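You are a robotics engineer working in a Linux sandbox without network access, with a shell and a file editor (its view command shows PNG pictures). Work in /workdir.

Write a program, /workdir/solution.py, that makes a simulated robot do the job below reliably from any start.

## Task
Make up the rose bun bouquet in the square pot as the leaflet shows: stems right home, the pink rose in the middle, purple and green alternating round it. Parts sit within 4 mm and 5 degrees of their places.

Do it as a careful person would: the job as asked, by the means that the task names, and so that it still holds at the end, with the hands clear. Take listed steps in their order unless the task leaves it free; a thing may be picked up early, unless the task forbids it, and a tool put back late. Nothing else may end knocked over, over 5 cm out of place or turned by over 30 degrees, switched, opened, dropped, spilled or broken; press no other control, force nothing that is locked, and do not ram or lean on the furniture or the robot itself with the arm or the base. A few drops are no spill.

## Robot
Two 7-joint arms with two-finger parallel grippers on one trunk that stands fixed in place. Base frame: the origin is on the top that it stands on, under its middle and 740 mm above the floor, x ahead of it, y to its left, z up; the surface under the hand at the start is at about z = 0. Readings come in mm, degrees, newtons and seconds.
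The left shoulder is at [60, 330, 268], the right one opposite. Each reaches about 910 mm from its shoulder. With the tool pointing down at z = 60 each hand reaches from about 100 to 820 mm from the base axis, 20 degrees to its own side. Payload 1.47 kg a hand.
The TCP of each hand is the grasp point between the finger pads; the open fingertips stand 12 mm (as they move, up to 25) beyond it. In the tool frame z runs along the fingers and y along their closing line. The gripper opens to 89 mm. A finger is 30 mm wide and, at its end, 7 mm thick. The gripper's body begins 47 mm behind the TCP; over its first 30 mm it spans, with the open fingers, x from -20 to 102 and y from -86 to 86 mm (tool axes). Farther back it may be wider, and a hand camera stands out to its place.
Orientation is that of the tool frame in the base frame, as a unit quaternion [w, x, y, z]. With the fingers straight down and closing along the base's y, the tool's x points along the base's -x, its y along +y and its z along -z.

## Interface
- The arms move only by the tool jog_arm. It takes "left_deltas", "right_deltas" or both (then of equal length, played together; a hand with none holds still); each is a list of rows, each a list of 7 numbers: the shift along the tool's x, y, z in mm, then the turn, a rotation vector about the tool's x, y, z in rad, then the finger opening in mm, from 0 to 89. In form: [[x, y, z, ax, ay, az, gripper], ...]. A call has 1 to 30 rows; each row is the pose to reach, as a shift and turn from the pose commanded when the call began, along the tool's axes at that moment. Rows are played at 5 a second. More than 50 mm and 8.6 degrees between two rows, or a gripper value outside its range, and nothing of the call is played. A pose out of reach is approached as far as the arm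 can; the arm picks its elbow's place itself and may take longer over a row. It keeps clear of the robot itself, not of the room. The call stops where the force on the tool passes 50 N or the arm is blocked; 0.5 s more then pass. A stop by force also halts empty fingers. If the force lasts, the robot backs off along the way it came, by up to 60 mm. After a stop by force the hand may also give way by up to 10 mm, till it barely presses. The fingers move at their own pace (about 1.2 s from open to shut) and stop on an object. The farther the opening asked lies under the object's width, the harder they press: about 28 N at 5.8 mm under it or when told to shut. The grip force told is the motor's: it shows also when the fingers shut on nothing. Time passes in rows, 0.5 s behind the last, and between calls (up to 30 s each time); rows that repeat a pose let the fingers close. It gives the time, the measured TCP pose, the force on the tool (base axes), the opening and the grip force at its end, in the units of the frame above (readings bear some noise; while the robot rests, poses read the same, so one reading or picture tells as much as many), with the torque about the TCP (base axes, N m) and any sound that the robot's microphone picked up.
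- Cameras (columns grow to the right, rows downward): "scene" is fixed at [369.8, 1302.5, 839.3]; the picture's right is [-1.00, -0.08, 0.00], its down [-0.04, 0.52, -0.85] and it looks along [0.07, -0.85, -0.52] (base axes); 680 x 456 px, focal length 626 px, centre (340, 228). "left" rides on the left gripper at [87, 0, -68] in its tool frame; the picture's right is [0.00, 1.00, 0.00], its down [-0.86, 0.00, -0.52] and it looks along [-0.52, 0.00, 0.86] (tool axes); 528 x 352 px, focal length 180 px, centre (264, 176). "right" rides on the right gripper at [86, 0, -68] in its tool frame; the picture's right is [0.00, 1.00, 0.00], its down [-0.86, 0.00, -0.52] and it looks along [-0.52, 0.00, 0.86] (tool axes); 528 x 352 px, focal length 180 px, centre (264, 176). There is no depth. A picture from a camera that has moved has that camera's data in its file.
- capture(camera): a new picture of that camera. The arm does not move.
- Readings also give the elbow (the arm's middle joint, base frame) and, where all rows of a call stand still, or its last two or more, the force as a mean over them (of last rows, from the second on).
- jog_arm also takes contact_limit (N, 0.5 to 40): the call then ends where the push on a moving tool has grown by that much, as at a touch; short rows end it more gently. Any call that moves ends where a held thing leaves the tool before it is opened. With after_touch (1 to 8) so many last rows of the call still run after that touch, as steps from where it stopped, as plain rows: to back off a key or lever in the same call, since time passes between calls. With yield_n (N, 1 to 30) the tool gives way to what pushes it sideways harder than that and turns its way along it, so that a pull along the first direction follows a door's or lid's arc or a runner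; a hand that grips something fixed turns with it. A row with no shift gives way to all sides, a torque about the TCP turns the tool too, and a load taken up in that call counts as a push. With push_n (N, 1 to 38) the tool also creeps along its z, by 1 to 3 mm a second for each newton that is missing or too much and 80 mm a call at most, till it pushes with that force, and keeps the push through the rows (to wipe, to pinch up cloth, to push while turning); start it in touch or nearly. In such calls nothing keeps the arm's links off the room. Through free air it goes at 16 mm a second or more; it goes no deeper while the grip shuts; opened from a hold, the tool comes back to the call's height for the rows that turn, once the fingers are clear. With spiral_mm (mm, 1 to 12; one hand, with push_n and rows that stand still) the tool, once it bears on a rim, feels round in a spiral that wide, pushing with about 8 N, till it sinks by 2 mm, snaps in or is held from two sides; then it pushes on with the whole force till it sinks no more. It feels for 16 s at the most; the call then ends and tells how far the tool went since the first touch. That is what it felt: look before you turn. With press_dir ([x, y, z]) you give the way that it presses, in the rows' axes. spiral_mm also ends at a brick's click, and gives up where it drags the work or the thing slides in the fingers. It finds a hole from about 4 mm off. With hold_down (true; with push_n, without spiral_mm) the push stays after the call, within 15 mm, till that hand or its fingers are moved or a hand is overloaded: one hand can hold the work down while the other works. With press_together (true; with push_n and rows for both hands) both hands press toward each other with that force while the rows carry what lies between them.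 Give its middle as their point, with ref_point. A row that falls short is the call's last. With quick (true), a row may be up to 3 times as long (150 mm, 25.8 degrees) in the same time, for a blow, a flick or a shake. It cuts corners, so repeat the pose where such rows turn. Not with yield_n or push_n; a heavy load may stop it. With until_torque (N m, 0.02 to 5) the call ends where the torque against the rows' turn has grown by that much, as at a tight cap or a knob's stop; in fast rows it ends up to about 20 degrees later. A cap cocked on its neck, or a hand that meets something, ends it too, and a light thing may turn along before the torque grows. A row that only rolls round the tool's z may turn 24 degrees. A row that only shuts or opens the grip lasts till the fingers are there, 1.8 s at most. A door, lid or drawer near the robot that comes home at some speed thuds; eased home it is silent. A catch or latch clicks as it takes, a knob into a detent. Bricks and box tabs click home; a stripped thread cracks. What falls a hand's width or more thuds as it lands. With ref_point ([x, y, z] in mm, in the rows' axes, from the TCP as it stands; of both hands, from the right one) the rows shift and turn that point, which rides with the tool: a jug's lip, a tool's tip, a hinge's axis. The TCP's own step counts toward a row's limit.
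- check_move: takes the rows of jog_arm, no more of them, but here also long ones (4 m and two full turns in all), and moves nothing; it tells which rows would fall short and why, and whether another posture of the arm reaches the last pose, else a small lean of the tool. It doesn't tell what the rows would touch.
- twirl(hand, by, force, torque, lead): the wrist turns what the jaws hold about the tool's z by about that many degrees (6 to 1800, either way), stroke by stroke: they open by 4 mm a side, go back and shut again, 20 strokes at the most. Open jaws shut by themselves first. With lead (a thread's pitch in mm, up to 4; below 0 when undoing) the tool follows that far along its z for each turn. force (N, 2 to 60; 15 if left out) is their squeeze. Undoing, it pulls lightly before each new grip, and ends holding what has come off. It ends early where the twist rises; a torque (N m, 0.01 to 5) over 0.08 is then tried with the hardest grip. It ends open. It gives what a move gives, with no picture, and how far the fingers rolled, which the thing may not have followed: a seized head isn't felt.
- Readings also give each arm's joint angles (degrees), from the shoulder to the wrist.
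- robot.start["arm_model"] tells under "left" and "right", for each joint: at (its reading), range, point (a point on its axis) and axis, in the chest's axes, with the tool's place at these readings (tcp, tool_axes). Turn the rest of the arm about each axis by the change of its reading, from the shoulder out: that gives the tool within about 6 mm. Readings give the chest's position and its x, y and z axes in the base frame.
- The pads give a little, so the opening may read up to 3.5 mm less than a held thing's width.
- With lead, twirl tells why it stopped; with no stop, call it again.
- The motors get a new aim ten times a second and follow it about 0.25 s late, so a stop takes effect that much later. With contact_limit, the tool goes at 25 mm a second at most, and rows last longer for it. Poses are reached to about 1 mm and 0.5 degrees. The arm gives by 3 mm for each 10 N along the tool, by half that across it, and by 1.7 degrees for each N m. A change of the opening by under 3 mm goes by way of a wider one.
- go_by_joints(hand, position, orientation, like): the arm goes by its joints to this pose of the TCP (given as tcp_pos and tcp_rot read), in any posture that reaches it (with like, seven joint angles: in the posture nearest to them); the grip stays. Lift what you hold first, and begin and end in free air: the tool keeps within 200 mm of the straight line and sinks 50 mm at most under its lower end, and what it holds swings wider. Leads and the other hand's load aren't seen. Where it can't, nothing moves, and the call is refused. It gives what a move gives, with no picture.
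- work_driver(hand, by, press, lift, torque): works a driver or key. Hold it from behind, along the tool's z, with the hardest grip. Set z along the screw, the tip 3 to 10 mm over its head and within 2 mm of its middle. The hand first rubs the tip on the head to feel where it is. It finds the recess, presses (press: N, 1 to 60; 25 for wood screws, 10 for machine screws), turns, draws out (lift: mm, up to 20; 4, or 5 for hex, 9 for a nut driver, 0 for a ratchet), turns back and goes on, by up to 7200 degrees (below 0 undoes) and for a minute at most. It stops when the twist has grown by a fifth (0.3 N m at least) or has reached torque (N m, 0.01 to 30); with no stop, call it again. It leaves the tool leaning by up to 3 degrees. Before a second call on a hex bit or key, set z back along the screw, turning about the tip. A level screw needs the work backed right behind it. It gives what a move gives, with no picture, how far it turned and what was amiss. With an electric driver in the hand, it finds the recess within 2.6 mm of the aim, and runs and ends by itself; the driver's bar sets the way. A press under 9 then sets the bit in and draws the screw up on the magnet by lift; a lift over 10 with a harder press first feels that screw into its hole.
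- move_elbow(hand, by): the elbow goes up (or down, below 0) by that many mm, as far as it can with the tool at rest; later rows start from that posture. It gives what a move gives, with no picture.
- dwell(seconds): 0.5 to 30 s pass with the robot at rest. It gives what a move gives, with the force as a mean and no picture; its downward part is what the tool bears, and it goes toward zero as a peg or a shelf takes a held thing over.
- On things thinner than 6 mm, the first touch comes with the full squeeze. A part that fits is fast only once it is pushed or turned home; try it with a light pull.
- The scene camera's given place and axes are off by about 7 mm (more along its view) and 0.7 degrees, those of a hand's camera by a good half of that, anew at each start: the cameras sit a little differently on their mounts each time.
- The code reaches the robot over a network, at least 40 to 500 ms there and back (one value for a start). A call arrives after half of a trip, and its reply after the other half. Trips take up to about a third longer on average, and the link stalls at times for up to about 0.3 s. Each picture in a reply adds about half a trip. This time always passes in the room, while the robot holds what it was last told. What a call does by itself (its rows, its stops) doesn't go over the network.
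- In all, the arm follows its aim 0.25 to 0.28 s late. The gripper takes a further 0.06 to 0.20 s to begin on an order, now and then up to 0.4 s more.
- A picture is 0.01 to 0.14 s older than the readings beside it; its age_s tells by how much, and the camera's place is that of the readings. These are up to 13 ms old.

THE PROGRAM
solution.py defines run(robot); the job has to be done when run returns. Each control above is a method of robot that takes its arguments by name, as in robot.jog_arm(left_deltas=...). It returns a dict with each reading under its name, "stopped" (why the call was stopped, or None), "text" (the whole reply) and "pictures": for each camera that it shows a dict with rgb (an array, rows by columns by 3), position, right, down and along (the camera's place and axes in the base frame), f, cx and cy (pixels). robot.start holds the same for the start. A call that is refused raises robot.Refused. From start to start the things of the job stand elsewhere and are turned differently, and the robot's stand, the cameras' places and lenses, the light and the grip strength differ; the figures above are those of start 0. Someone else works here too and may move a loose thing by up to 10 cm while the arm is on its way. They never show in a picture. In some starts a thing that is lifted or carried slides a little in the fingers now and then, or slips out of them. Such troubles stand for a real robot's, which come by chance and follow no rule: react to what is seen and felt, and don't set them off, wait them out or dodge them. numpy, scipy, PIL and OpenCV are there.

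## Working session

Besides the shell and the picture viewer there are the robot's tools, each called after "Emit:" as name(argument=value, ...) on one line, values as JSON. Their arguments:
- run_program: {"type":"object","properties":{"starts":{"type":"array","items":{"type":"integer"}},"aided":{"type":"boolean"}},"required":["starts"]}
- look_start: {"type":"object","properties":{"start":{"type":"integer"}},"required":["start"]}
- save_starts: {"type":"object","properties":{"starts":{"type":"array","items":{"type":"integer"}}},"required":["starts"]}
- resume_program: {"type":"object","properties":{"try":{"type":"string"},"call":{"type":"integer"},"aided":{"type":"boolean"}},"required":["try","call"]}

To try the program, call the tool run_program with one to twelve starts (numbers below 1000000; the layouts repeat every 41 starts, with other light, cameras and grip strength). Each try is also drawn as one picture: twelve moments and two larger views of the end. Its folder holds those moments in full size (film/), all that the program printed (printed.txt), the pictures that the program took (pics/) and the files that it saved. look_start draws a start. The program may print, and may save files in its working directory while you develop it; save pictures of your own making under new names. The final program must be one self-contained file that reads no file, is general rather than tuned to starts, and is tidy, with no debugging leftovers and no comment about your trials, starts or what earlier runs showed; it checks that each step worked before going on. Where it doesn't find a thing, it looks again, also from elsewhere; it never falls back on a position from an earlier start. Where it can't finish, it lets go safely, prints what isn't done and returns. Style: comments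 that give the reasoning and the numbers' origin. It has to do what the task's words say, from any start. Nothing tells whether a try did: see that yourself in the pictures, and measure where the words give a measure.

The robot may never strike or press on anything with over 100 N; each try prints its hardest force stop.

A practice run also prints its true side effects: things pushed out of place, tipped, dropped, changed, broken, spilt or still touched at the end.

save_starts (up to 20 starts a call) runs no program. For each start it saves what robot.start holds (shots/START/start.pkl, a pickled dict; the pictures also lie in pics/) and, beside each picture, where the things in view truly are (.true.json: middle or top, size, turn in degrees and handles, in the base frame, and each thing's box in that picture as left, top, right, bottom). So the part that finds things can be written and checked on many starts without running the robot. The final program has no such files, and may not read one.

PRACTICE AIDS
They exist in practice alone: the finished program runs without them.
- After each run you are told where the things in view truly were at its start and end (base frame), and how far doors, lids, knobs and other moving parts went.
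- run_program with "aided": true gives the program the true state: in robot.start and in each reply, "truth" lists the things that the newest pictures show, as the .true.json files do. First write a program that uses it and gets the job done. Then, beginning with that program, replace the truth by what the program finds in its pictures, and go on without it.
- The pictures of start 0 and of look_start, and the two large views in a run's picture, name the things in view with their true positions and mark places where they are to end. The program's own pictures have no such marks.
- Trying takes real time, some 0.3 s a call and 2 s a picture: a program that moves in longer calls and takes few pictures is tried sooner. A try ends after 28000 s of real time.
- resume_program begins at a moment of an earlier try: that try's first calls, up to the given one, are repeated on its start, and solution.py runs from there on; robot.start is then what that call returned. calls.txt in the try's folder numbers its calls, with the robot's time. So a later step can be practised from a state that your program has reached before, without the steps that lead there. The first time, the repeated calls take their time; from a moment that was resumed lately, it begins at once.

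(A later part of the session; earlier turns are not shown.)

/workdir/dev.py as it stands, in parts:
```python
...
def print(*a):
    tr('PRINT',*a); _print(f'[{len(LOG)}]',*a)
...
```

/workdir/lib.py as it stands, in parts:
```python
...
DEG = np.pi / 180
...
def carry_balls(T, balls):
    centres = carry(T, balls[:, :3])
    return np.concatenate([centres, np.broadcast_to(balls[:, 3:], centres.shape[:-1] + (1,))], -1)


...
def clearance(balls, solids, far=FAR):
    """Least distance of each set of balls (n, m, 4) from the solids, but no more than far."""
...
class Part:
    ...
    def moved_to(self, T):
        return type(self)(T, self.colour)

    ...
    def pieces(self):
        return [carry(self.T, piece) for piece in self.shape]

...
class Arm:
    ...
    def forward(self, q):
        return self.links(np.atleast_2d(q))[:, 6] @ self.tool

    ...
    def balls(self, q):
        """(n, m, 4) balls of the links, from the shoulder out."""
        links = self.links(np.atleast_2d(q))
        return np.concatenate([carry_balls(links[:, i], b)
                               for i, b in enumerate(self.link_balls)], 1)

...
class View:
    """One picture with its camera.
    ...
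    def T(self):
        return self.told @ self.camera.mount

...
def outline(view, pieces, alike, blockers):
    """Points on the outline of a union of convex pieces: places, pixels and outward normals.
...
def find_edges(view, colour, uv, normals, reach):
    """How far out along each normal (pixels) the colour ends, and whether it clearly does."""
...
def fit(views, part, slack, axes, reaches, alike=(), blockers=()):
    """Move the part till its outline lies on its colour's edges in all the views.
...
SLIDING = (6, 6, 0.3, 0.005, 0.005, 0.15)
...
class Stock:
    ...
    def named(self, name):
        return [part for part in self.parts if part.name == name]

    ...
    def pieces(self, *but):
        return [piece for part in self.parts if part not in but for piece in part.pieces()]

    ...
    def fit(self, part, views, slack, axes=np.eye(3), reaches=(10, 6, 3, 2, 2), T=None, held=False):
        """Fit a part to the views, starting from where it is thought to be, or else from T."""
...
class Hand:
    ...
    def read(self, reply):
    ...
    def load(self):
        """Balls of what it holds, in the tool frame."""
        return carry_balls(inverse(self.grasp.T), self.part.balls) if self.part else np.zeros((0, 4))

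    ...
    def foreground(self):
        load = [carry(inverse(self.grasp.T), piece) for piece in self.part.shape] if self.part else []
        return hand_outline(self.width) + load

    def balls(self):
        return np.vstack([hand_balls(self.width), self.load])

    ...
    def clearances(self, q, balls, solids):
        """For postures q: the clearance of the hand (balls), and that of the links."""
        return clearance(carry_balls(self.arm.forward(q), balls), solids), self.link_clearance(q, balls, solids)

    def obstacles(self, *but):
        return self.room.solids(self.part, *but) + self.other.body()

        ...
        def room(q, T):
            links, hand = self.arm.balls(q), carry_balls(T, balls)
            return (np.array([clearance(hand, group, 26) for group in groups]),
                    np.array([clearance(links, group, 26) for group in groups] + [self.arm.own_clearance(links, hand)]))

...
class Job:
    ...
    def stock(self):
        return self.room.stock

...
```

```bash
cd /workdir && cat t33.py; python - <<'E'
import pickle,numpy as np
_,LOG=pickle.load(open(f'runs/027_start46/log.pkl','rb')); LOG=[l for l in LOG if not isinstance(l[1],str)]
last=None
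for i,(k,r) in enumerate(LOG):
    if k=='capture' or i<170: continue
    q=np.round(r['left_joint angles']).tolist()
    if last is None or np.abs(np.subtract(q,last)).max()>3: print(i+1,k,r['time'],r['left_tcp_pos'],q,r['left_width'])
    last=q
E
grep -v '  pic\|   fit\|jog_arm' runs/027_start46/trace.txt | cut -c1-200 | sed -n '/^\[1[6-9][0-9]\]/,/^\[27[0-9]\]/p'; grep -v '  pic' runs/027_start43/trace.txt | cut -c1-150 | grep -B4 "has shifted"; grep "pic" runs/027_start43/trace.txt | grep "^\[20[2-5]\]\|^\[2[12][0-9]\]\|^\[24[01]\]\|^\[31[1-5]\]"
```

```text
import pickle,sys,numpy as np
np.set_printoptions(suppress=True,precision=0,linewidth=200)
start,LOG=pickle.load(open(f'runs/{sys.argv[1]}/log.pkl','rb')); h=sys.argv[2]
last=None;i=0
for k,r in LOG:
    if isinstance(r,str): print('refused',r); continue
    i+=1
    if h+'_joint angles' in r:
        q=np.array(r[h+'_joint angles'])
        if last is None or np.abs(q-last).max()>3: print(i,k,q,np.array(r[h+'_tcp_pos']))
        last=q
171 go_by_joints 478.9 [57.8, -58.7, 359.9] [91.0, -17.0, -1.0, 113.0, -0.0, 84.0, -59.0] 88.8
195 go_by_joints 525.8 [19.6, 2.5, 368.7] [91.0, -25.0, 3.0, 117.0, 4.0, 91.0, -48.0] 88.8
196 go_by_joints 527.1 [66.6, -7.7, 376.5] [87.0, -26.0, 1.0, 117.0, 1.0, 89.0, -30.0] 88.8
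197 go_by_joints 529.2 [61.3, -31.1, 411.6] [91.0, -22.0, -3.0, 109.0, 4.0, 92.0, 30.0] 88.8
198 go_by_joints 530.6 [109.8, -46.4, 406.6] [83.0, -17.0, -0.0, 105.0, 0.0, 92.0, 55.0] 88.8
298 go_by_joints 917.9 [123.7, -23.5, 356.5] [88.0, -23.0, -7.0, 118.0, -2.0, 85.0, -116.0] 88.8
323 go_by_joints 960.1 [49.9, -103.1, 370.4] [91.0, -8.0, -0.0, 103.0, 0.0, 86.0, -49.0] 88.8
328 go_by_joints 985.2 [60.5, -23.5, 365.7] [83.0, -17.0, 0.0, 111.0, 10.0, 94.0, -6.0] 88.8
329 go_by_joints 987.4 [116.7, -35.2, 358.4] [85.0, -21.0, -3.0, 116.0, -1.0, 85.0, 59.0] 88.8
355 go_by_joints 1026.1 [57.8, -53.7, 364.1] [85.0, -18.0, 5.0, 113.0, 1.0, 85.0, 78.0] 88.8
392 go_by_joints 1147.8 [135.9, -120.7, 380.1] [89.0, -3.0, -8.0, 96.0, -0.0, 88.0, 117.0] 88.8
419 go_by_joints 1192.5 [144.5, -97.9, 392.5] [89.0, -7.0, -8.0, 98.0, -4.0, 89.0, 44.0] 88.8
420 go_by_joints 1196.6 [156.4, -64.6, 376.3] [90.0, -14.0, -12.0, 107.0, -3.0, 87.0, -118.0] 88.8
[162] inspect 
[168] plan_transfer -> stem [407.5 226.8  23.9] cost 7.1 right 58/53 open 71 direct 1.6s
[174] plan_transfer -> stem [406.9 226.7  24.4] cost 12.5 right 58/53 open 71 direct 3.7s
[174] pick 
[183] fit 
[184] insert 
[185] REFUSED go_by_joints it found no way there; nothing moved {'hand': 'right', 'position': [462.7, 70.8, 267.1], 'orientation': [0.4, 0.3, 0.7, -0.4], 'like': [52.5, 68.4, 51.4, 35.7, -101.2, 141.2
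[194] inspect 
[206] plan_transfer -> stem [ 23.6 207.3  23.9] cost 16.3 right 0/16 open 33.5 relay [ 235.  -137.     2.8] 4.9s
[217] plan_transfer -> stem [ 22.5 207.   24.1] cost 21.5 right -95/53 open 71 relay [ 458.5 -306.1    2.8] 30.8s
[217] pick 
[227] lay_down 
[237] inspect 
[237] plan_transfer -> stem [ 529.6 -239.1   24.1] cost 5.1 right 35/53 open 71 direct 1.2s
[242] plan_transfer -> stem [ 528.3 -237.3   24.4] cost 11.1 right 35/53 open 71 direct 1.3s
[242] pick 
[250] fit 
[253] insert 
[261] inspect 
[266] plan_transfer -> green rose [701.8 136.3  26.7] cost 4.7 left -0/47 open 64.8 direct 3.8s
[268] PRINT Setback: the left hand cannot get a look at the green rose.
[268] inspect 
[268] plan_transfer -> green rose [ 749.  -123.4   19.3] cost 6.1 right 14/47 open 64.8 direct 3.4s
[273] plan_transfer -> green rose [ 748.1 -123.4   19. ] cost 8.1 right 14/47 open 64.8 direct 1.0s
[198] pick 
[202]     fit stem 1 S 0.85/89 moved [0.3 0.1 0. ] 0.1 
[203]    jog_arm right [112.7, 143.4, 88.0] F [0.7, -0.6, -0.2] w 24.3 0.1 
[204]     fit stem 1 S 0.57/92 moved [-4.7  0.1  0. ] 1.1 
[206] PRINT Setback: the stem has shifted.
--
[215] pick 
[218]     fit stem 1 S 0.84/90 moved [-0.  -0.2 -0. ] 0.2 
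[219]    jog_arm right [112.8, 144.1, 86.6] F [-0.7, 0.1, -0.9] w 24.7 0.1 
[220]     fit stem 1 S 0.61/94 moved [-4.4  0.3  0. ] 0.9 
[222] PRINT Setback: the stem has shifted.
--
[234] pick 
[238]     fit stem 1 S 0.87/89 moved [ 0.1 -0.1 -0. ] 0.0 
[239]    jog_arm right [113.1, 144.4, 88.9] F [0.0, 0.1, 1.1] w 24.2 0.1 
[240]     fit stem 1 S 0.64/91 moved [-4.2  0.4  0. ] 0.4 
[242] PRINT Setback: the stem has shifted.
--
[306] pick 
[311]     fit stem 1 S 0.88/80 moved [ 0.  -0.2 -0. ] 0.6 
[312]    jog_arm left [111.8, 144.3, 87.1] F [-0.4, 0.5, -0.8] w 24.7 0.1 
[313]     fit stem 1 S 0.63/84 moved [-4.9  0.1  0. ] 0.4 
[315] PRINT Setback: the stem has shifted.
[202]   pic 64 right
[204]   pic 65 right
[213]   pic 66 right
[215]   pic 67 right
[215] pick 
[218]   pic 68 right
[220]   pic 69 right
[240]   pic 73 right
[311]   pic 94 left
[313]   pic 95 left
```

```bash
cd /workdir && export OMP_NUM_THREADS=1 OPENBLAS_NUM_THREADS=1; (timeout 500 python sv.py 027_start46 266 & timeout 500 python sv.py 027_start43 203; wait); cat > ov.py <<'E'
# overlay helper
from sv import *
import glob
def logof(run):
    _,LOG=pickle.load(open(f'runs/{run}/log.pkl','rb')); return [l for l in LOG if not isinstance(l[1],str)]
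def pic(run,call):
    LOG=logof(run); n=sum(k=='capture' for k,r in LOG[:call])-1
    P=[f for f in sorted(glob.glob(f'runs/{run}/pics/*.png'),key=lambda f:int(os.path.basename(f).split('_')[0])) if not os.path.basename(f).startswith('000')]
    p=dict(next(iter(LOG[call-1][1]['pictures'].values()))); p['rgb']=cv2.imread(P[n])[...,::-1].copy(); return p
def draw(v,part,s=2,blockers=()):
    im=cv2.resize(v.rgb[...,::-1],None,fx=s,fy=s,interpolation=cv2.INTER_CUBIC)
    pl,uv,nn=outline(v,part.pieces(),[],list(blockers))
    if len(uv):
        gap,clear=find_edges(v,part.colour,uv,nn,2)
        for q,g,cl in zip(uv,gap,clear): cv2.circle(im,tuple((q*s+s/2-.5).astype(int).tolist()),1,(0,255,255) if cl and abs(g)<1.2 else (0,0,255),-1)
    return im
E
python - <<'E'
from ov import *
j=load('027_start43_203'); room=j.room; h=room.hands[1]
part=[p for p in j.stock.named('stem') if p.seat is None][0]; print(part.T)
v=View(pic('027_start43',204),h.camera,h.foreground())
r=j.stock.fit(part,[v],SLIDING); print(r.share,r.seen, r.T[:3,3]-part.T[:3,3])
cv2.imwrite('v/a.png',np.hstack([draw(v,part,3)[:,400:1200],draw(v,part.moved_to(r.T),3)[:,400:1200]]))
E
```

```text
[[  1.    0.   -0.   92.6]
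 [ -0.   -1.   -0.  144.2]
 [ -0.    0.   -1.  115.3]
 [  0.    0.    0.    1. ]]
0.5652173913043478 92 [-4.7  0.1  0. ]
```

View /workdir/v/a.png

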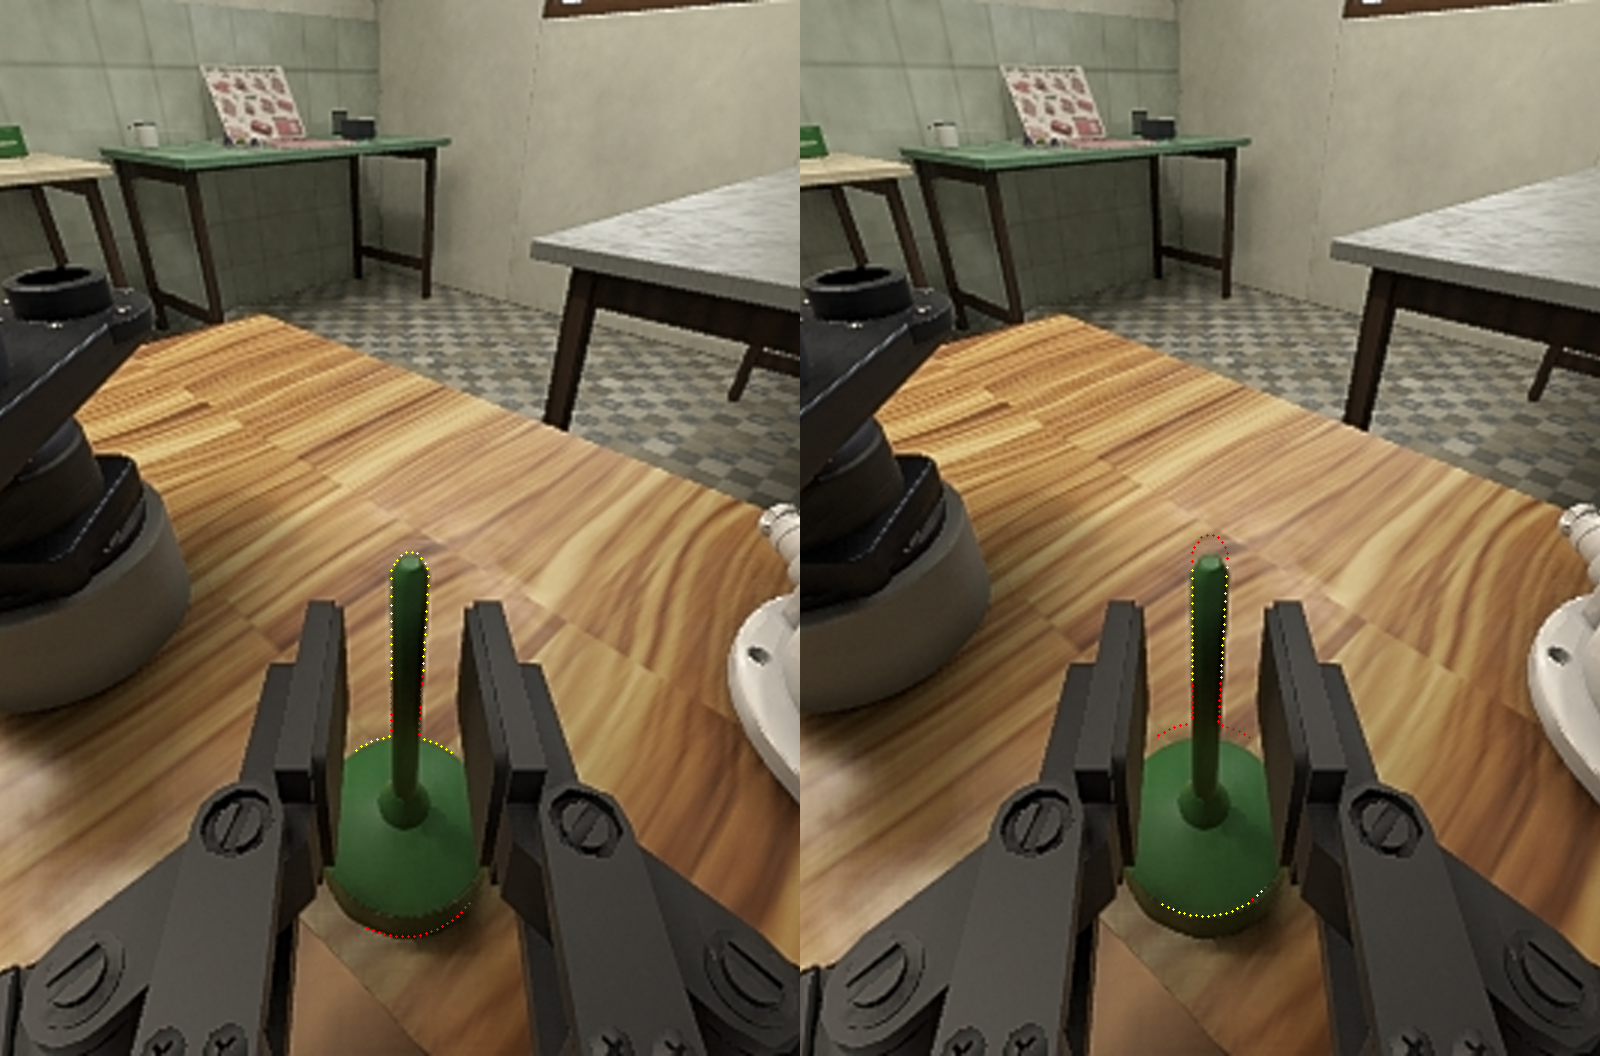

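```bash
cd /workdir && timeout 550 python - <<'E'
from ov import *
j=load('027_start43_203'); room=j.room; h=room.hands[1]
part=[p for p in j.stock.named('stem') if p.seat is None][0]
v=View(pic('027_start43',204),h.camera,h.foreground())
r=j.stock.fit(part,[v],SLIDING,reaches=(3,2)); print(r.share,r.seen, r.T[:3,3]-part.T[:3,3])
j=load('027_start46_266'); room=j.room; L,R=room.hands
print(L.T[:3,3],np.degrees(L.q),R.T[:3,3],np.degrees(R.q))
LOG=logof('027_start46')
for i in range(262,272):
    k,r=LOG[i]; print(i+1,k,r.get('time'),r.get('right_tcp_pos'),r.get('right_joint angles'))
R.read(LOG[267][1])
print('left clearances',L.clearances(L.q[None],L.balls(),L.obstacles()))
body=np.concatenate([L.arm.balls(L.q),carry_balls(L.arm.forward(L.q),L.balls())],1)
for s in L.obstacles():
    g=clearance(body,[s],200)[0]
    if g<120: print(type(s).__name__,getattr(s,'low',None),getattr(s,'high',None),g)
for q0 in range(83,10,-6):
    q=L.q.copy(); q[0]=q0*DEG
    body=np.concatenate([L.arm.balls(q),carry_balls(L.arm.forward(q),L.balls())],1)
    print(q0,L.arm.forward(q)[0,:3,3],L.clearances(q[None],L.balls(),L.obstacles()),[(type(s).__name__,s.low,s.high) for s in L.obstacles() if clearance(body,[s],200)[0]<10])
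E
```

```text
0.5494505494505495 91 [ 0.3 -0.1 -0. ]
[109.8 -46.4 406.6] [ 82.8 -17.   -0.3 104.9   0.1  92.2  55.1] [322.5 -27.2 290.8] [ 37.5   1.9   0.5 104.6  17.7  95.7 -28.6]
263 go_by_joints 766.6 [315.6, -128.5, 216.5] [45.0, -38.4, -14.4, 155.6, 7.2, 50.9, 16.0]
264 capture None None None
265 go_by_joints 769.2 [322.5, -27.2, 290.8] [37.5, 1.9, 0.5, 104.6, 17.7, 95.7, -28.6]
266 capture None None None
267 go_by_joints 776.7 [430.1, -452.9, 406.2] [-32.0, -15.5, 11.1, 103.3, 3.0, 92.0, -43.9]
268 jog_arm 777.8 [430.1, -452.9, 406.4] [-32.0, -15.5, 11.0, 103.3, 3.0, 92.0, -43.9]
269 jog_arm 810.3 [429.5, -453.8, 406.2] [-32.0, -15.5, 10.9, 103.3, 3.0, 92.0, -44.0]
270 go_by_joints 812.6 [683.5, -176.5, 130.8] [12.3, 38.6, -3.5, 79.3, 16.6, 62.7, -38.0]
271 capture None None None
272 go_by_joints 815.6 [708.1, -83.8, 115.7] [29.2, 53.1, 3.8, 61.6, -40.9, 71.2, -122.9]
left clearances (array([40.]), array([13.2]))
Box [-240.  -90.  690.] [ 20.  90. 950.] 36.35526190148384
Convex [-100000. -100000. -100000.] [100000. 100000. 100000.] 54.25158337865946
Balls [-316.  224.  -16.] [-24. 516. 276.] 13.213441818204785
Balls [ -54.3 -550.1  194. ] [ 550.5 -185.4  730.4] 82.25399992684947
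83 [108.  -46.6 406.6] (array([40.]), array([13.3])) []
77 [147.1 -39.5 406.6] (array([40.]), array([12.4])) []
71 [185.3 -28.4 406.6] (array([40.]), array([9.7])) [('Balls', array([-316.,  224.,  -16.]), array([-24., 516., 276.]))]
65 [222.  -13.3 406.6] (array([40.]), array([8.])) [('Balls', array([-316.,  224.,  -16.]), array([-24., 516., 276.]))]
59 [257.    5.5 406.6] (array([40.]), array([8.])) [('Balls', array([-316.,  224.,  -16.]), array([-24., 516., 276.]))]
53 [289.9  27.9 406.6] (array([40.]), array([9.7])) [('Balls', array([-316.,  224.,  -16.]), array([-24., 516., 276.]))]
47 [320.2  53.6 406.6] (array([40.]), array([12.9])) []
41 [347.7  82.3 406.6] (array([40.]), array([17.5])) []
35 [372.  113.7 406.6] (array([40.]), array([23.3])) []
29 [392.9 147.5 406.6] (array([40.]), array([24.8])) []
23 [410.1 183.3 406.6] (array([40.]), array([24.7])) []
17 [423.6 220.7 406.6] (array([40.]), array([25.6])) []
11 [433.  259.3 406.6] (array([40.]), array([27.3])) []
```

```bash
cd /workdir && ls && wc -l src/*.py && cat src/a_head.py src/b_solids.py src/c_parts.py
```

```text
build.sh
caltest.py
crop.py
dev.py
devbase.py
dump.py
e_.py
ed.py
explib.py
fake.py
fc.py
final.py
fl.py
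grab.py
grabr.py
grabs.py
hfit.py
hfit2.py
hfit3.py
ids.py
inhand.py
lay.py
lib.py
mont.py
mount26.pkl
off.py
ortho.py
ov.py
pics
pics.py
replay.py
roseshape.py
rp.py
rs.py
rs2.py
rs3.py
rt.py
runs
shots
solution.py
src
start0
state.py
surveys.py
sv.py
svtest.py
t1.py
t10.py
t11.py
t11b.py
t12.py
t13.py
t14.py
t15.py
t16.py
t17.py
t18.py
t19.py
t2.py
t20.py
t21.py
t22.py
t23.py
t24.py
t25.py
t26.py
t27.py
t28.py
t29.py
t3.py
t30.py
t31.py
t32.py
t33.py
t34.py
t35.py
t36.py
t37.py
t38.py
t4.py
t5.py
t6.py
t7.py
t8.py
t9.py
v
x1.py
x2.py
x3.py
x4.py
x5.py
x6.py
x7.py
   119 src/a_head.py
    99 src/b_solids.py
   206 src/c_parts.py
   155 src/d_arm.py
   317 src/e_view.py
   252 src/f_find.py
   243 src/g_stock.py
   285 src/h_hand.py
   222 src/j_room.py
   200 src/k_plan.py
   387 src/m_job.py
  2485 total
"""Make up the rose bun bouquet: holder into the pot, four stems, four roses, the pink rose.

Lengths are in mm, angles in radians, places in the base frame unless a comment says otherwise.
"""
from collections import namedtuple
from contextlib import suppress
from itertools import islice, product

import cv2
import numpy as np
from scipy import ndimage
from scipy.optimize import least_squares
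from scipy.sparse.csgraph import connected_components
from scipy.spatial import cKDTree
from scipy.spatial.transform import Rotation

HANDS = ("left", "right")
UP = np.array([0.0, 0.0, 1.0])
DEG = np.pi / 180


class Trouble(Exception):
    """A step did not work out, and things may no longer be where they were: look round anew."""


class Hitch(Trouble):
    """A step did not work out, but all is still where it is thought to be: try it another way."""


# ------------------------------------------------------------------ geometry

def unit(v):
    v = np.asarray(v, float)
    return v / np.maximum(np.linalg.norm(v, axis=-1, keepdims=True), 1e-9)


def dist(a, b):
    return np.linalg.norm(np.asarray(a) - b, axis=-1)


def angle_between(a, b):
    return np.arccos(np.clip((unit(a) * unit(b)).sum(-1), -1, 1))


def heading(angle):
    angle = np.asarray(angle, float)
    return np.stack([np.cos(angle), np.sin(angle), 0 * angle], -1)


def turn(vector):
    """Rotation matrix (or a stack of them) from a rotation vector."""
    return Rotation.from_rotvec(vector).as_matrix()


def turn_of(R):
    return Rotation.from_matrix(R).as_rotvec()


def frame(z, x_hint=None):
    """Axes with the given z, and x as near to the hint as may be."""
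    z = unit(z)
    if x_hint is None:
        x_hint = np.where(np.abs(z[..., 2:]) > 0.9, [1.0, 0, 0], UP)
    x = unit(x_hint - z * (z * x_hint).sum(-1, keepdims=True))
    z = np.broadcast_to(z, x.shape)
    return np.stack([x, np.cross(z, x), z], -1)


def pose(p=(0, 0, 0), R=np.eye(3)):
    """4 x 4 pose (or a stack of them)."""
    p, R = np.asarray(p, float), np.asarray(R, float)
    T = np.zeros(np.broadcast_shapes(p.shape[:-1], R.shape[:-2]) + (4, 4))
    T[..., :3, :3], T[..., :3, 3], T[..., 3, 3] = R, p, 1
    return T


def inverse(T):
    R = np.swapaxes(T[..., :3, :3], -1, -2)
    return pose(-(R @ T[..., :3, 3:])[..., 0], R)


def carry(T, points):
    """Points given in the frame T, in the frame that T is given in."""
    points = np.asarray(points, float)
    if points.ndim == 1:
        return T[..., :3, :3] @ points + T[..., :3, 3]
    return points @ np.swapaxes(T[..., :3, :3], -1, -2) + T[..., None, :3, 3]


def shifted(T, by):
    return pose(T[..., :3, 3] + by, T[..., :3, :3])


def ring(radius, z, n=48):
    return heading(np.arange(n) * 2 * np.pi / n) * radius + z * UP


def lathe(*profile):
    """Points on a convex body of revolution, from (z, radius) pairs."""
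    return np.vstack([ring(r, z, 48 if r > 6 else 16) for z, r in profile])


def square(half_x, half_y, z, corner=0.0):
    """Points round a rectangle with rounded corners."""
    arc = heading(np.linspace(0, np.pi / 2, 5))[:, :2] * corner + [half_x - corner, half_y - corner]
    xy = np.vstack([arc * s for s in ((1, 1), (-1, 1), (-1, -1), (1, -1))])
    return np.c_[xy, np.full(len(xy), z)]


def chain(a, b, n, radius):
    """n balls (x, y, z, radius) from a to b."""
    return np.c_[np.linspace(a, b, n), np.full(n, radius)]


def carry_balls(T, balls):
    centres = carry(T, balls[:, :3])
    return np.concatenate([centres, np.broadcast_to(balls[:, 3:], centres.shape[:-1] + (1,))], -1)


# ------------------------------------------------------------------ obstacles
# The robot and what it holds are sets of balls; an obstacle tells its distance from points.

FAR = 40.0  # clearances beyond this are all as good as each other


class Box:
    def __init__(self, T, half):
        self.T, self.half = T, np.asarray(half, float)
        reach = np.abs(T[:3, :3]) @ self.half
        self.low, self.high = T[:3, 3] - reach, T[:3, 3] + reach

    def excess(self, local):
        return np.abs(local) - self.half

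    def distance(self, points):
        d = self.excess((points - self.T[:3, 3]) @ self.T[:3, :3])
        return np.linalg.norm(np.maximum(d, 0), axis=1) + np.minimum(d.max(1), 0)

    def hides(self, points, eye):
        """Which of the points lie behind the box, seen from the eye."""
        a, b = carry(inverse(self.T), eye), carry(inverse(self.T), points)
        crossings = (np.array([[-self.half], [self.half]]) - a) / (b - a + 1e-9)
        return crossings.min(0).max(1) < np.minimum(crossings.max(0).min(1), 1)


class Cylinder(Box):
    """Round the z axis of T, from z0 to z1."""

    def __init__(self, T, z0, z1, radius):
        super().__init__(T @ pose(UP * (z0 + z1) / 2), (radius, radius, (z1 - z0) / 2))

    def excess(self, local):
        return np.c_[np.hypot(local[:, 0], local[:, 1]), np.abs(local[:, 2])] - self.half[1:]


class Convex:
    """What lies behind all the planes (normal, offset); one plane makes a half space."""

    def __init__(self, normals, offsets, corners=None):
        self.normals, self.offsets = np.array(normals, float), np.array(offsets, float)
        self.low = np.full(3, -1e5) if corners is None else corners.min(0)
        self.high = np.full(3, 1e5) if corners is None else corners.max(0)

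    def distance(self, points):
        return (points @ self.normals.T - self.offsets).max(1)


class Balls:
    def __init__(self, balls):
        self.centres, self.radii = balls[:, :3], balls[:, 3]
        self.low = (self.centres - balls[:, 3:]).min(0)
        self.high = (self.centres + balls[:, 3:]).max(0)
        self.tree = cKDTree(self.centres) if np.ptp(self.radii) == 0 else None

    def distance(self, points):
        if self.tree is not None:
            return self.tree.query(points)[0] - self.radii[0]
        squares = ((points ** 2).sum(1)[:, None] - 2 * points @ self.centres.T
                   + (self.centres ** 2).sum(1))
        return (np.sqrt(np.maximum(squares, 0)) - self.radii).min(1)


class Blanket(Convex):
    """Everything under a height, but for a well round each arm's foot."""

    def __init__(self, height, feet):
        super().__init__([UP], [height])
        self.feet = feet

    def distance(self, points):
        well = 240 - dist(points[:, None, :2], self.feet[:, :2]).min(1)
        return np.maximum(super().distance(points), np.minimum(well, points[:, 2] - 170))


def rod(a, b, radius):
    a = np.array(a, float)
    return Cylinder(pose(a, frame(b - a)), 0, dist(a, b), radius)


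def clearance(balls, solids, far=FAR):
    """Least distance of each set of balls (n, m, 4) from the solids, but no more than far."""
    least = np.full(balls.shape[:2], float(far))
    if balls.size:
        centres, radii = balls[..., :3], balls[..., 3]
        low = (centres - balls[..., 3:]).min(0) - far
        high = (centres + balls[..., 3:]).max(0) + far
        for solid in solids:
            near = np.flatnonzero(((low < solid.high) & (high > solid.low)).all(1))
            if len(near):
                d = solid.distance(centres[:, near].reshape(-1, 3)).reshape(len(balls), -1)
                least[:, near] = np.minimum(least[:, near], d - radii[:, near])
    return least.min(1, initial=far)


def gaps_at(points, solids, far=FAR):
    return clearance(np.c_[points, np.zeros(len(points))][:, None], solids, far)


# ------------------------------------------------------------------ the parts
# Sizes are measured by fitting outlines to calibrated pictures. Each part's frame has its origin
# in the middle of its lower end and z along its axis.

QUARTERS = pose(R=turn(np.outer(np.radians([0, 90, 180, 270]), UP)))
POT_TOP, POT_FLOOR = 87.0, 46.0
RACK_HALF, BOARD_HALF, LEAFLET_HALF = (160, 35, 20), (115, 85, 4), (210, 96.5, 132.5)
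RACK_PITCH, LEAFLET_LEAN = 83.5, 27 * DEG
STEM_LENGTH, HOLDER_TOP, CUP_DEPTH = 115.0, 162.5, 13.0

# The sockets' mouths: they lean out toward the corners of the holder's plate.
SOCKET_TILT, SOCKET_DEPTH = 22.5 * DEG, 31.0
SOCKETS = (QUARTERS @ pose(R=turn(45 * DEG * UP)) @ pose([31.1, 0, 43.8], turn([0, SOCKET_TILT, 0])))
STEM_SEATS = SOCKETS @ pose(-SOCKET_DEPTH * UP)
IN_CUP, ON_TOP = pose((STEM_LENGTH - CUP_DEPTH) * UP), pose((HOLDER_TOP - CUP_DEPTH) * UP)
IN_POT = pose(POT_FLOOR * UP)

# A leaf's middle line and half width, as (radius, half width, z); one grows toward each side.
LEAF = np.array([(12, 1, 10), (21.5, 6, 47.8), (29.2, 10.7, 65.6), (41.7, 16.6, 85),
                 (53.1, 16.9, 92.8), (65.9, 10.9, 95.2), (76.5, 2, 92.2)])


def cup_shape(rim):
    return lathe((rim, 26.3), (rim - 13.3, 25), (rim - 22.7, 7))


def cup_bulk(rim):
    """Cylinders (z0, z1, radius) round a cup; the fingers measure it as 54.6 mm across."""
    return [(rim - 14, rim, 27.3), (rim - 19, rim, 20), (rim - 27, rim, 10)]


def cup_balls(rim):
    return np.vstack([np.c_[ring(21, rim - 6.5, 16), np.full(16, 7)], [(0, 0, rim - 12, 14)]])


def spins(step):
    return pose(R=turn(np.outer(np.radians(np.arange(0, 360, step)), UP)))


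def finger_tip(width):
    """How far the tips stand beyond the TCP: the fingers swing on links 55 mm long."""
    return np.sqrt(55 ** 2 - (width / 2 - 9) ** 2) - 30.0


# T: the tool's pose in the part's frame; exact: whether the camera then sees the part's lower end
# and what it goes into, as is needed to fit it. The other grasps only serve to lay a part out anew.
Grasp = namedtuple("Grasp", "T width past cost exact")


def grasp(lean, height, past, width, cost, exact, spin=0.0, roll=0.0):
    """A way to hold a part.

    The tool leans from the part's axis by so many degrees (above 0: with its camera toward the
    part's lower end), aims at the axis at that height, and its fingertips reach so far past it.
    It is turned round the part's axis by spin, and round its own by roll.
    """
    R = turn(spin * DEG * UP) @ turn([0, lean * DEG, 0]) @ np.diag([1.0, -1, -1]) @ turn(roll * DEG * UP)
    return Grasp(pose(height * UP + (past - finger_tip(width)) * R[:, 2], R), width, past, cost, exact)


def varied(held, rng):
    """A grasp a little beside that one: the pads are 30 mm wide, and 4 mm past the middle still holds."""
    aim = pose((finger_tip(held.width) - held.past) * UP)
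    tilt = pose(R=turn(rng.uniform(-1, 1, 3) * np.radians([5, 12, 10])))
    shift = pose([rng.uniform(-8, 8), 0, -rng.uniform() * max(held.past - 4, 0)])
    return held._replace(T=held.T @ aim @ tilt @ shift @ inverse(aim), cost=held.cost + 2, exact=False)


class Part:
    """A loose thing. shape: convex pieces as cameras see it; bulk and balls: as arms avoid it.

    symmetry: the turns that leave it the same; depth: how far it goes into what takes it up;
    entry: how long its straight way there is; squeeze: how far under its width the fingers are sent;
    push: the force (N) that takes it home; spare: from how far over its place it will drop home;
    rests: the poses in which it can be laid down.
    """
    roughness = 0.0  # mm by which the real outline strays from the shape's
    heavy = False  # whether its weight swings it round in the fingers when they tilt by some 30 degrees
    symmetry = spins(10)
    squeeze = 20.0  # the full grip
    push, spare = 6.0, 0.0
    rests = [pose()]

    def __init__(self, T, colour=None):
        self.T, self.colour = T, colour or self.colour
        self.seat = None  # once it is fitted, its pose in the holder's frame
        self.checked = False  # whether it has been seen to sit there
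        self.share = 1.0  # how much of its outline was seen when it was found

    def moved_to(self, T):
        return type(self)(T, self.colour)

    @property
    def centre(self):
        return carry(self.T, self.middle * UP)

    @property
    def tilt(self):
        return angle_between(self.T[:3, 2], UP)

    def pieces(self):
        return [carry(self.T, piece) for piece in self.shape]

    def solids(self):
        return [Cylinder(self.T, *sizes) for sizes in self.bulk]


class Pot(Part):
    name, colour, middle = "pot", "white", 50.0
    shape = [np.vstack([square(44.2, 44.2, 0, 7.5), square(50.1, 50.1, 86, 7.5)])]
    balls = np.array([(0, 0, 44, 44.0)])
    marks = np.vstack([ring(60, POT_TOP, 8), ring(50, 0, 4)])
    symmetry = QUARTERS
    # It is wider than the fingers open, so they pinch the middle of a wall, which leans out by 4 degrees.
    grasps = [held._replace(T=pose([0, 48, 70], turn([-4 * DEG, 0, 0])) @ held.T)
              for held in (grasp(0, 0, 0, 3, 0, False), grasp(0, 0, 0, 3, 0, False, roll=180))]

    def solids(self):
        return [Box(self.T @ pose(UP * POT_TOP / 2), (50, 50, POT_TOP / 2))]


class Stem(Part):
    name, colour, middle = "stem", "stem", 100.0
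    shape = [cup_shape(STEM_LENGTH), lathe((92.3, 7), (83.7, 3.35)),
             lathe((0, 2), (3, 3.35), (90, 3.35))]
    bulk = cup_bulk(STEM_LENGTH) + [(0, 90, 3.3)]
    balls = np.vstack([cup_balls(STEM_LENGTH), chain(3 * UP, 87 * UP, 13, 3.3)])
    marks = np.vstack([ring(24, STEM_LENGTH, 5), np.outer([10, 40, 70], UP)])
    depth, entry, push = SOCKET_DEPTH, 110.0, 12.0
    # Loose, it lies on its tip and on the rim of its cup.
    rests = [pose([-57, 0, 2.8], turn([0, 77.7 * DEG, 0]))]
    # Across the cup where possible; by the rod when the cup is hemmed in or lies face down; and where
    # both lie against something, by the top of the cup, between its rim and its back.
    grasps = ([grasp(lean, 108.5, 11, 53, abs(lean - 30) / 40, True) for lean in (0, 15, 25, 35, 45, 58)]
              + [grasp(lean, 108.5, 11, 53, 0.5, False) for lean in (78, 100, -60, -78, -100, -120)]
              + [grasp(lean, height, past, 7, cost, False) for lean in (62, 78, 98, -62, -78, -98)
                 for height, past, cost in ((55, 7, 1.5), (66, 4, 2), (30, 4, 2.5)) if height < 60 or abs(lean) > 70]
              + [grasp(lean, 50, 5, 7, 2, False) for lean in (-115, -135, -150)]
              + [grasp(78, 102.4, -17, 15.5, 2.5, False, roll=roll) for roll in (90, -90)])


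class Holder(Part):
    name, colour, middle = "holder", "stem", 95.0
    leaves = [carry(T, np.vstack([LEAF[i:i + 2], LEAF[i:i + 2] * [1, -1, 1]]))
              for T in QUARTERS for i in range(len(LEAF) - 1)]
    shape = [cup_shape(HOLDER_TOP), lathe((12, 4.2), (142, 4.2)),
             np.vstack([square(41.8, 41.8, 2.2, 6), square(41.8, 41.8, 11.7, 6)])] + leaves
    bulk = cup_bulk(HOLDER_TOP) + [(0, 140, 4.2), (0, 47, 39)]
    leaf_points = np.vstack([carry(T, p * [1, side, 1]) for T in QUARTERS for side in (-0.85, 0, 0.85)
                             for p in (LEAF[1:], (LEAF[1:] + LEAF[:-1]) / 2)])
    leaf_balls = np.c_[leaf_points, np.full(len(leaf_points), 4)]
    balls = np.vstack([cup_balls(HOLDER_TOP), chain(25 * UP, 135 * UP, 8, 6), leaf_balls[::3]]
                      + [carry_balls(T, chain((36, -36, 6), (36, 24, 6), 6, 6)) for T in QUARTERS])
    marks = np.vstack([ring(24, HOLDER_TOP, 4), ring(66, 96, 4)])
    symmetry, depth, entry, heavy = QUARTERS, POT_TOP - POT_FLOOR, 80.0, True
    # The cup has twelve flats, one toward each leaf.
    grasps = [grasp(lean, HOLDER_TOP - 6.5, 11, 53, abs(lean) / 10, abs(lean) < 45, spin)
              for lean in (0, 20, -20, 40, 65) for spin in (0, 30, 60)]

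    def solids(self):
        return super().solids() + [Box(self.T @ pose(6 * UP), (42, 42, 6)),
                                   Balls(carry_balls(self.T, self.leaf_balls))]


class Rose(Part):
    middle, roughness = 19.0, 1.5
    shape = [lathe((0, 18.4), (6, 19.8), (17, 20.9), (26, 19.7), (37, 12.8), (41.3, 7.5))]
    bulk = [(0, 30, 23.5), (0, 41, 16)]
    balls = np.vstack([np.c_[ring(13, 8, 8), np.full(8, 8)], [(0, 0, 22, 22)]])
    marks = np.vstack([ring(18, 20, 5), 40 * UP])
    depth, entry = CUP_DEPTH, 70.0
    # Where the hand cannot stand it quite upright, it is let go on the edge of its base and rights itself.
    # A hand turns it by a quarter turn at the most, so from its head it goes onto its side first.
    rests = [pose(), pose(5.7 * UP, turn([0, 18 * DEG, 0])), pose([-19, 0, 24], turn([0, 95 * DEG, 0]))]
    # Fallen over, it lies on its side or on its upper petals, or stands on its head.
    tumbles = np.vstack([spins(15) @ pose(R=turn([0, tilt * DEG, 0])) for tilt in (75, 115)]
                        + [pose(R=turn([0, np.pi, 0]))[None]])
    # Dark creases run between the petals of its crown; its base and the petal round that are smooth.
    crown = np.vstack([ring(4, 40, 8), ring(8, 39, 12), ring(12, 36, 16)])
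    smooth = np.vstack([ring(5, 0, 6), ring(12, 0, 12), ring(19.5, 5, 16), ring(20.5, 11, 16)])
    squeeze = 4.5  # 11 to 18 N: enough for a bun, and gentle on it
    # It is widest 25 mm up and is lost if it slides down that far, so the fingertips reach as low as
    # the rim of its cup lets them. If it slides up instead, they meet that rim first.
    spare = 8.0
    grasps = ([grasp(lean, 13.5 + abs(lean) / 6.5, 0, 46.8, abs(lean) / 12, True) for lean in (0, 14, -14, 26, -26)]
              + [grasp(lean, 24, 8, 46.8, 3, False) for lean in (42, -42, 58, -58, -72)]
              + [grasp(lean, 22, 4, 46.8, 3, False) for lean in (128, -145)]
              # Where it lies hemmed in, any way across it will do to get it out.
              + [grasp(90, 20, 8, 42 if abs(roll) == 90 else 46.8, 8, False, roll=roll)
                 for roll in (0, 45, 90, 135, 180, -135, -90, -45)])

    @property
    def name(self):
        return self.colour + " rose"


def leaflet_solid(T, margin):
    """An A3 card that leans back on its foot; it faces the frame's -y."""
    half_x, half_y, top = np.multiply(LEAFLET_HALF, (1, 1, 2))
    face = np.array([0, -np.cos(LEAFLET_LEAN), np.sin(LEAFLET_LEAN)])
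    normals = np.array([face, (1, 0, 0), (-1, 0, 0), (0, 1, 0), (0, -1, 0), UP]) @ T[:3, :3].T
    offsets = np.array([-half_y * face[1], half_x + 12, half_x + 12, half_y, half_y, top]) + margin
    box = Box(T @ pose(UP * top / 2), np.add(LEAFLET_HALF, margin + 12))
    return Convex(normals, offsets + normals @ T[:3, 3], np.array([box.low, box.high]))
```

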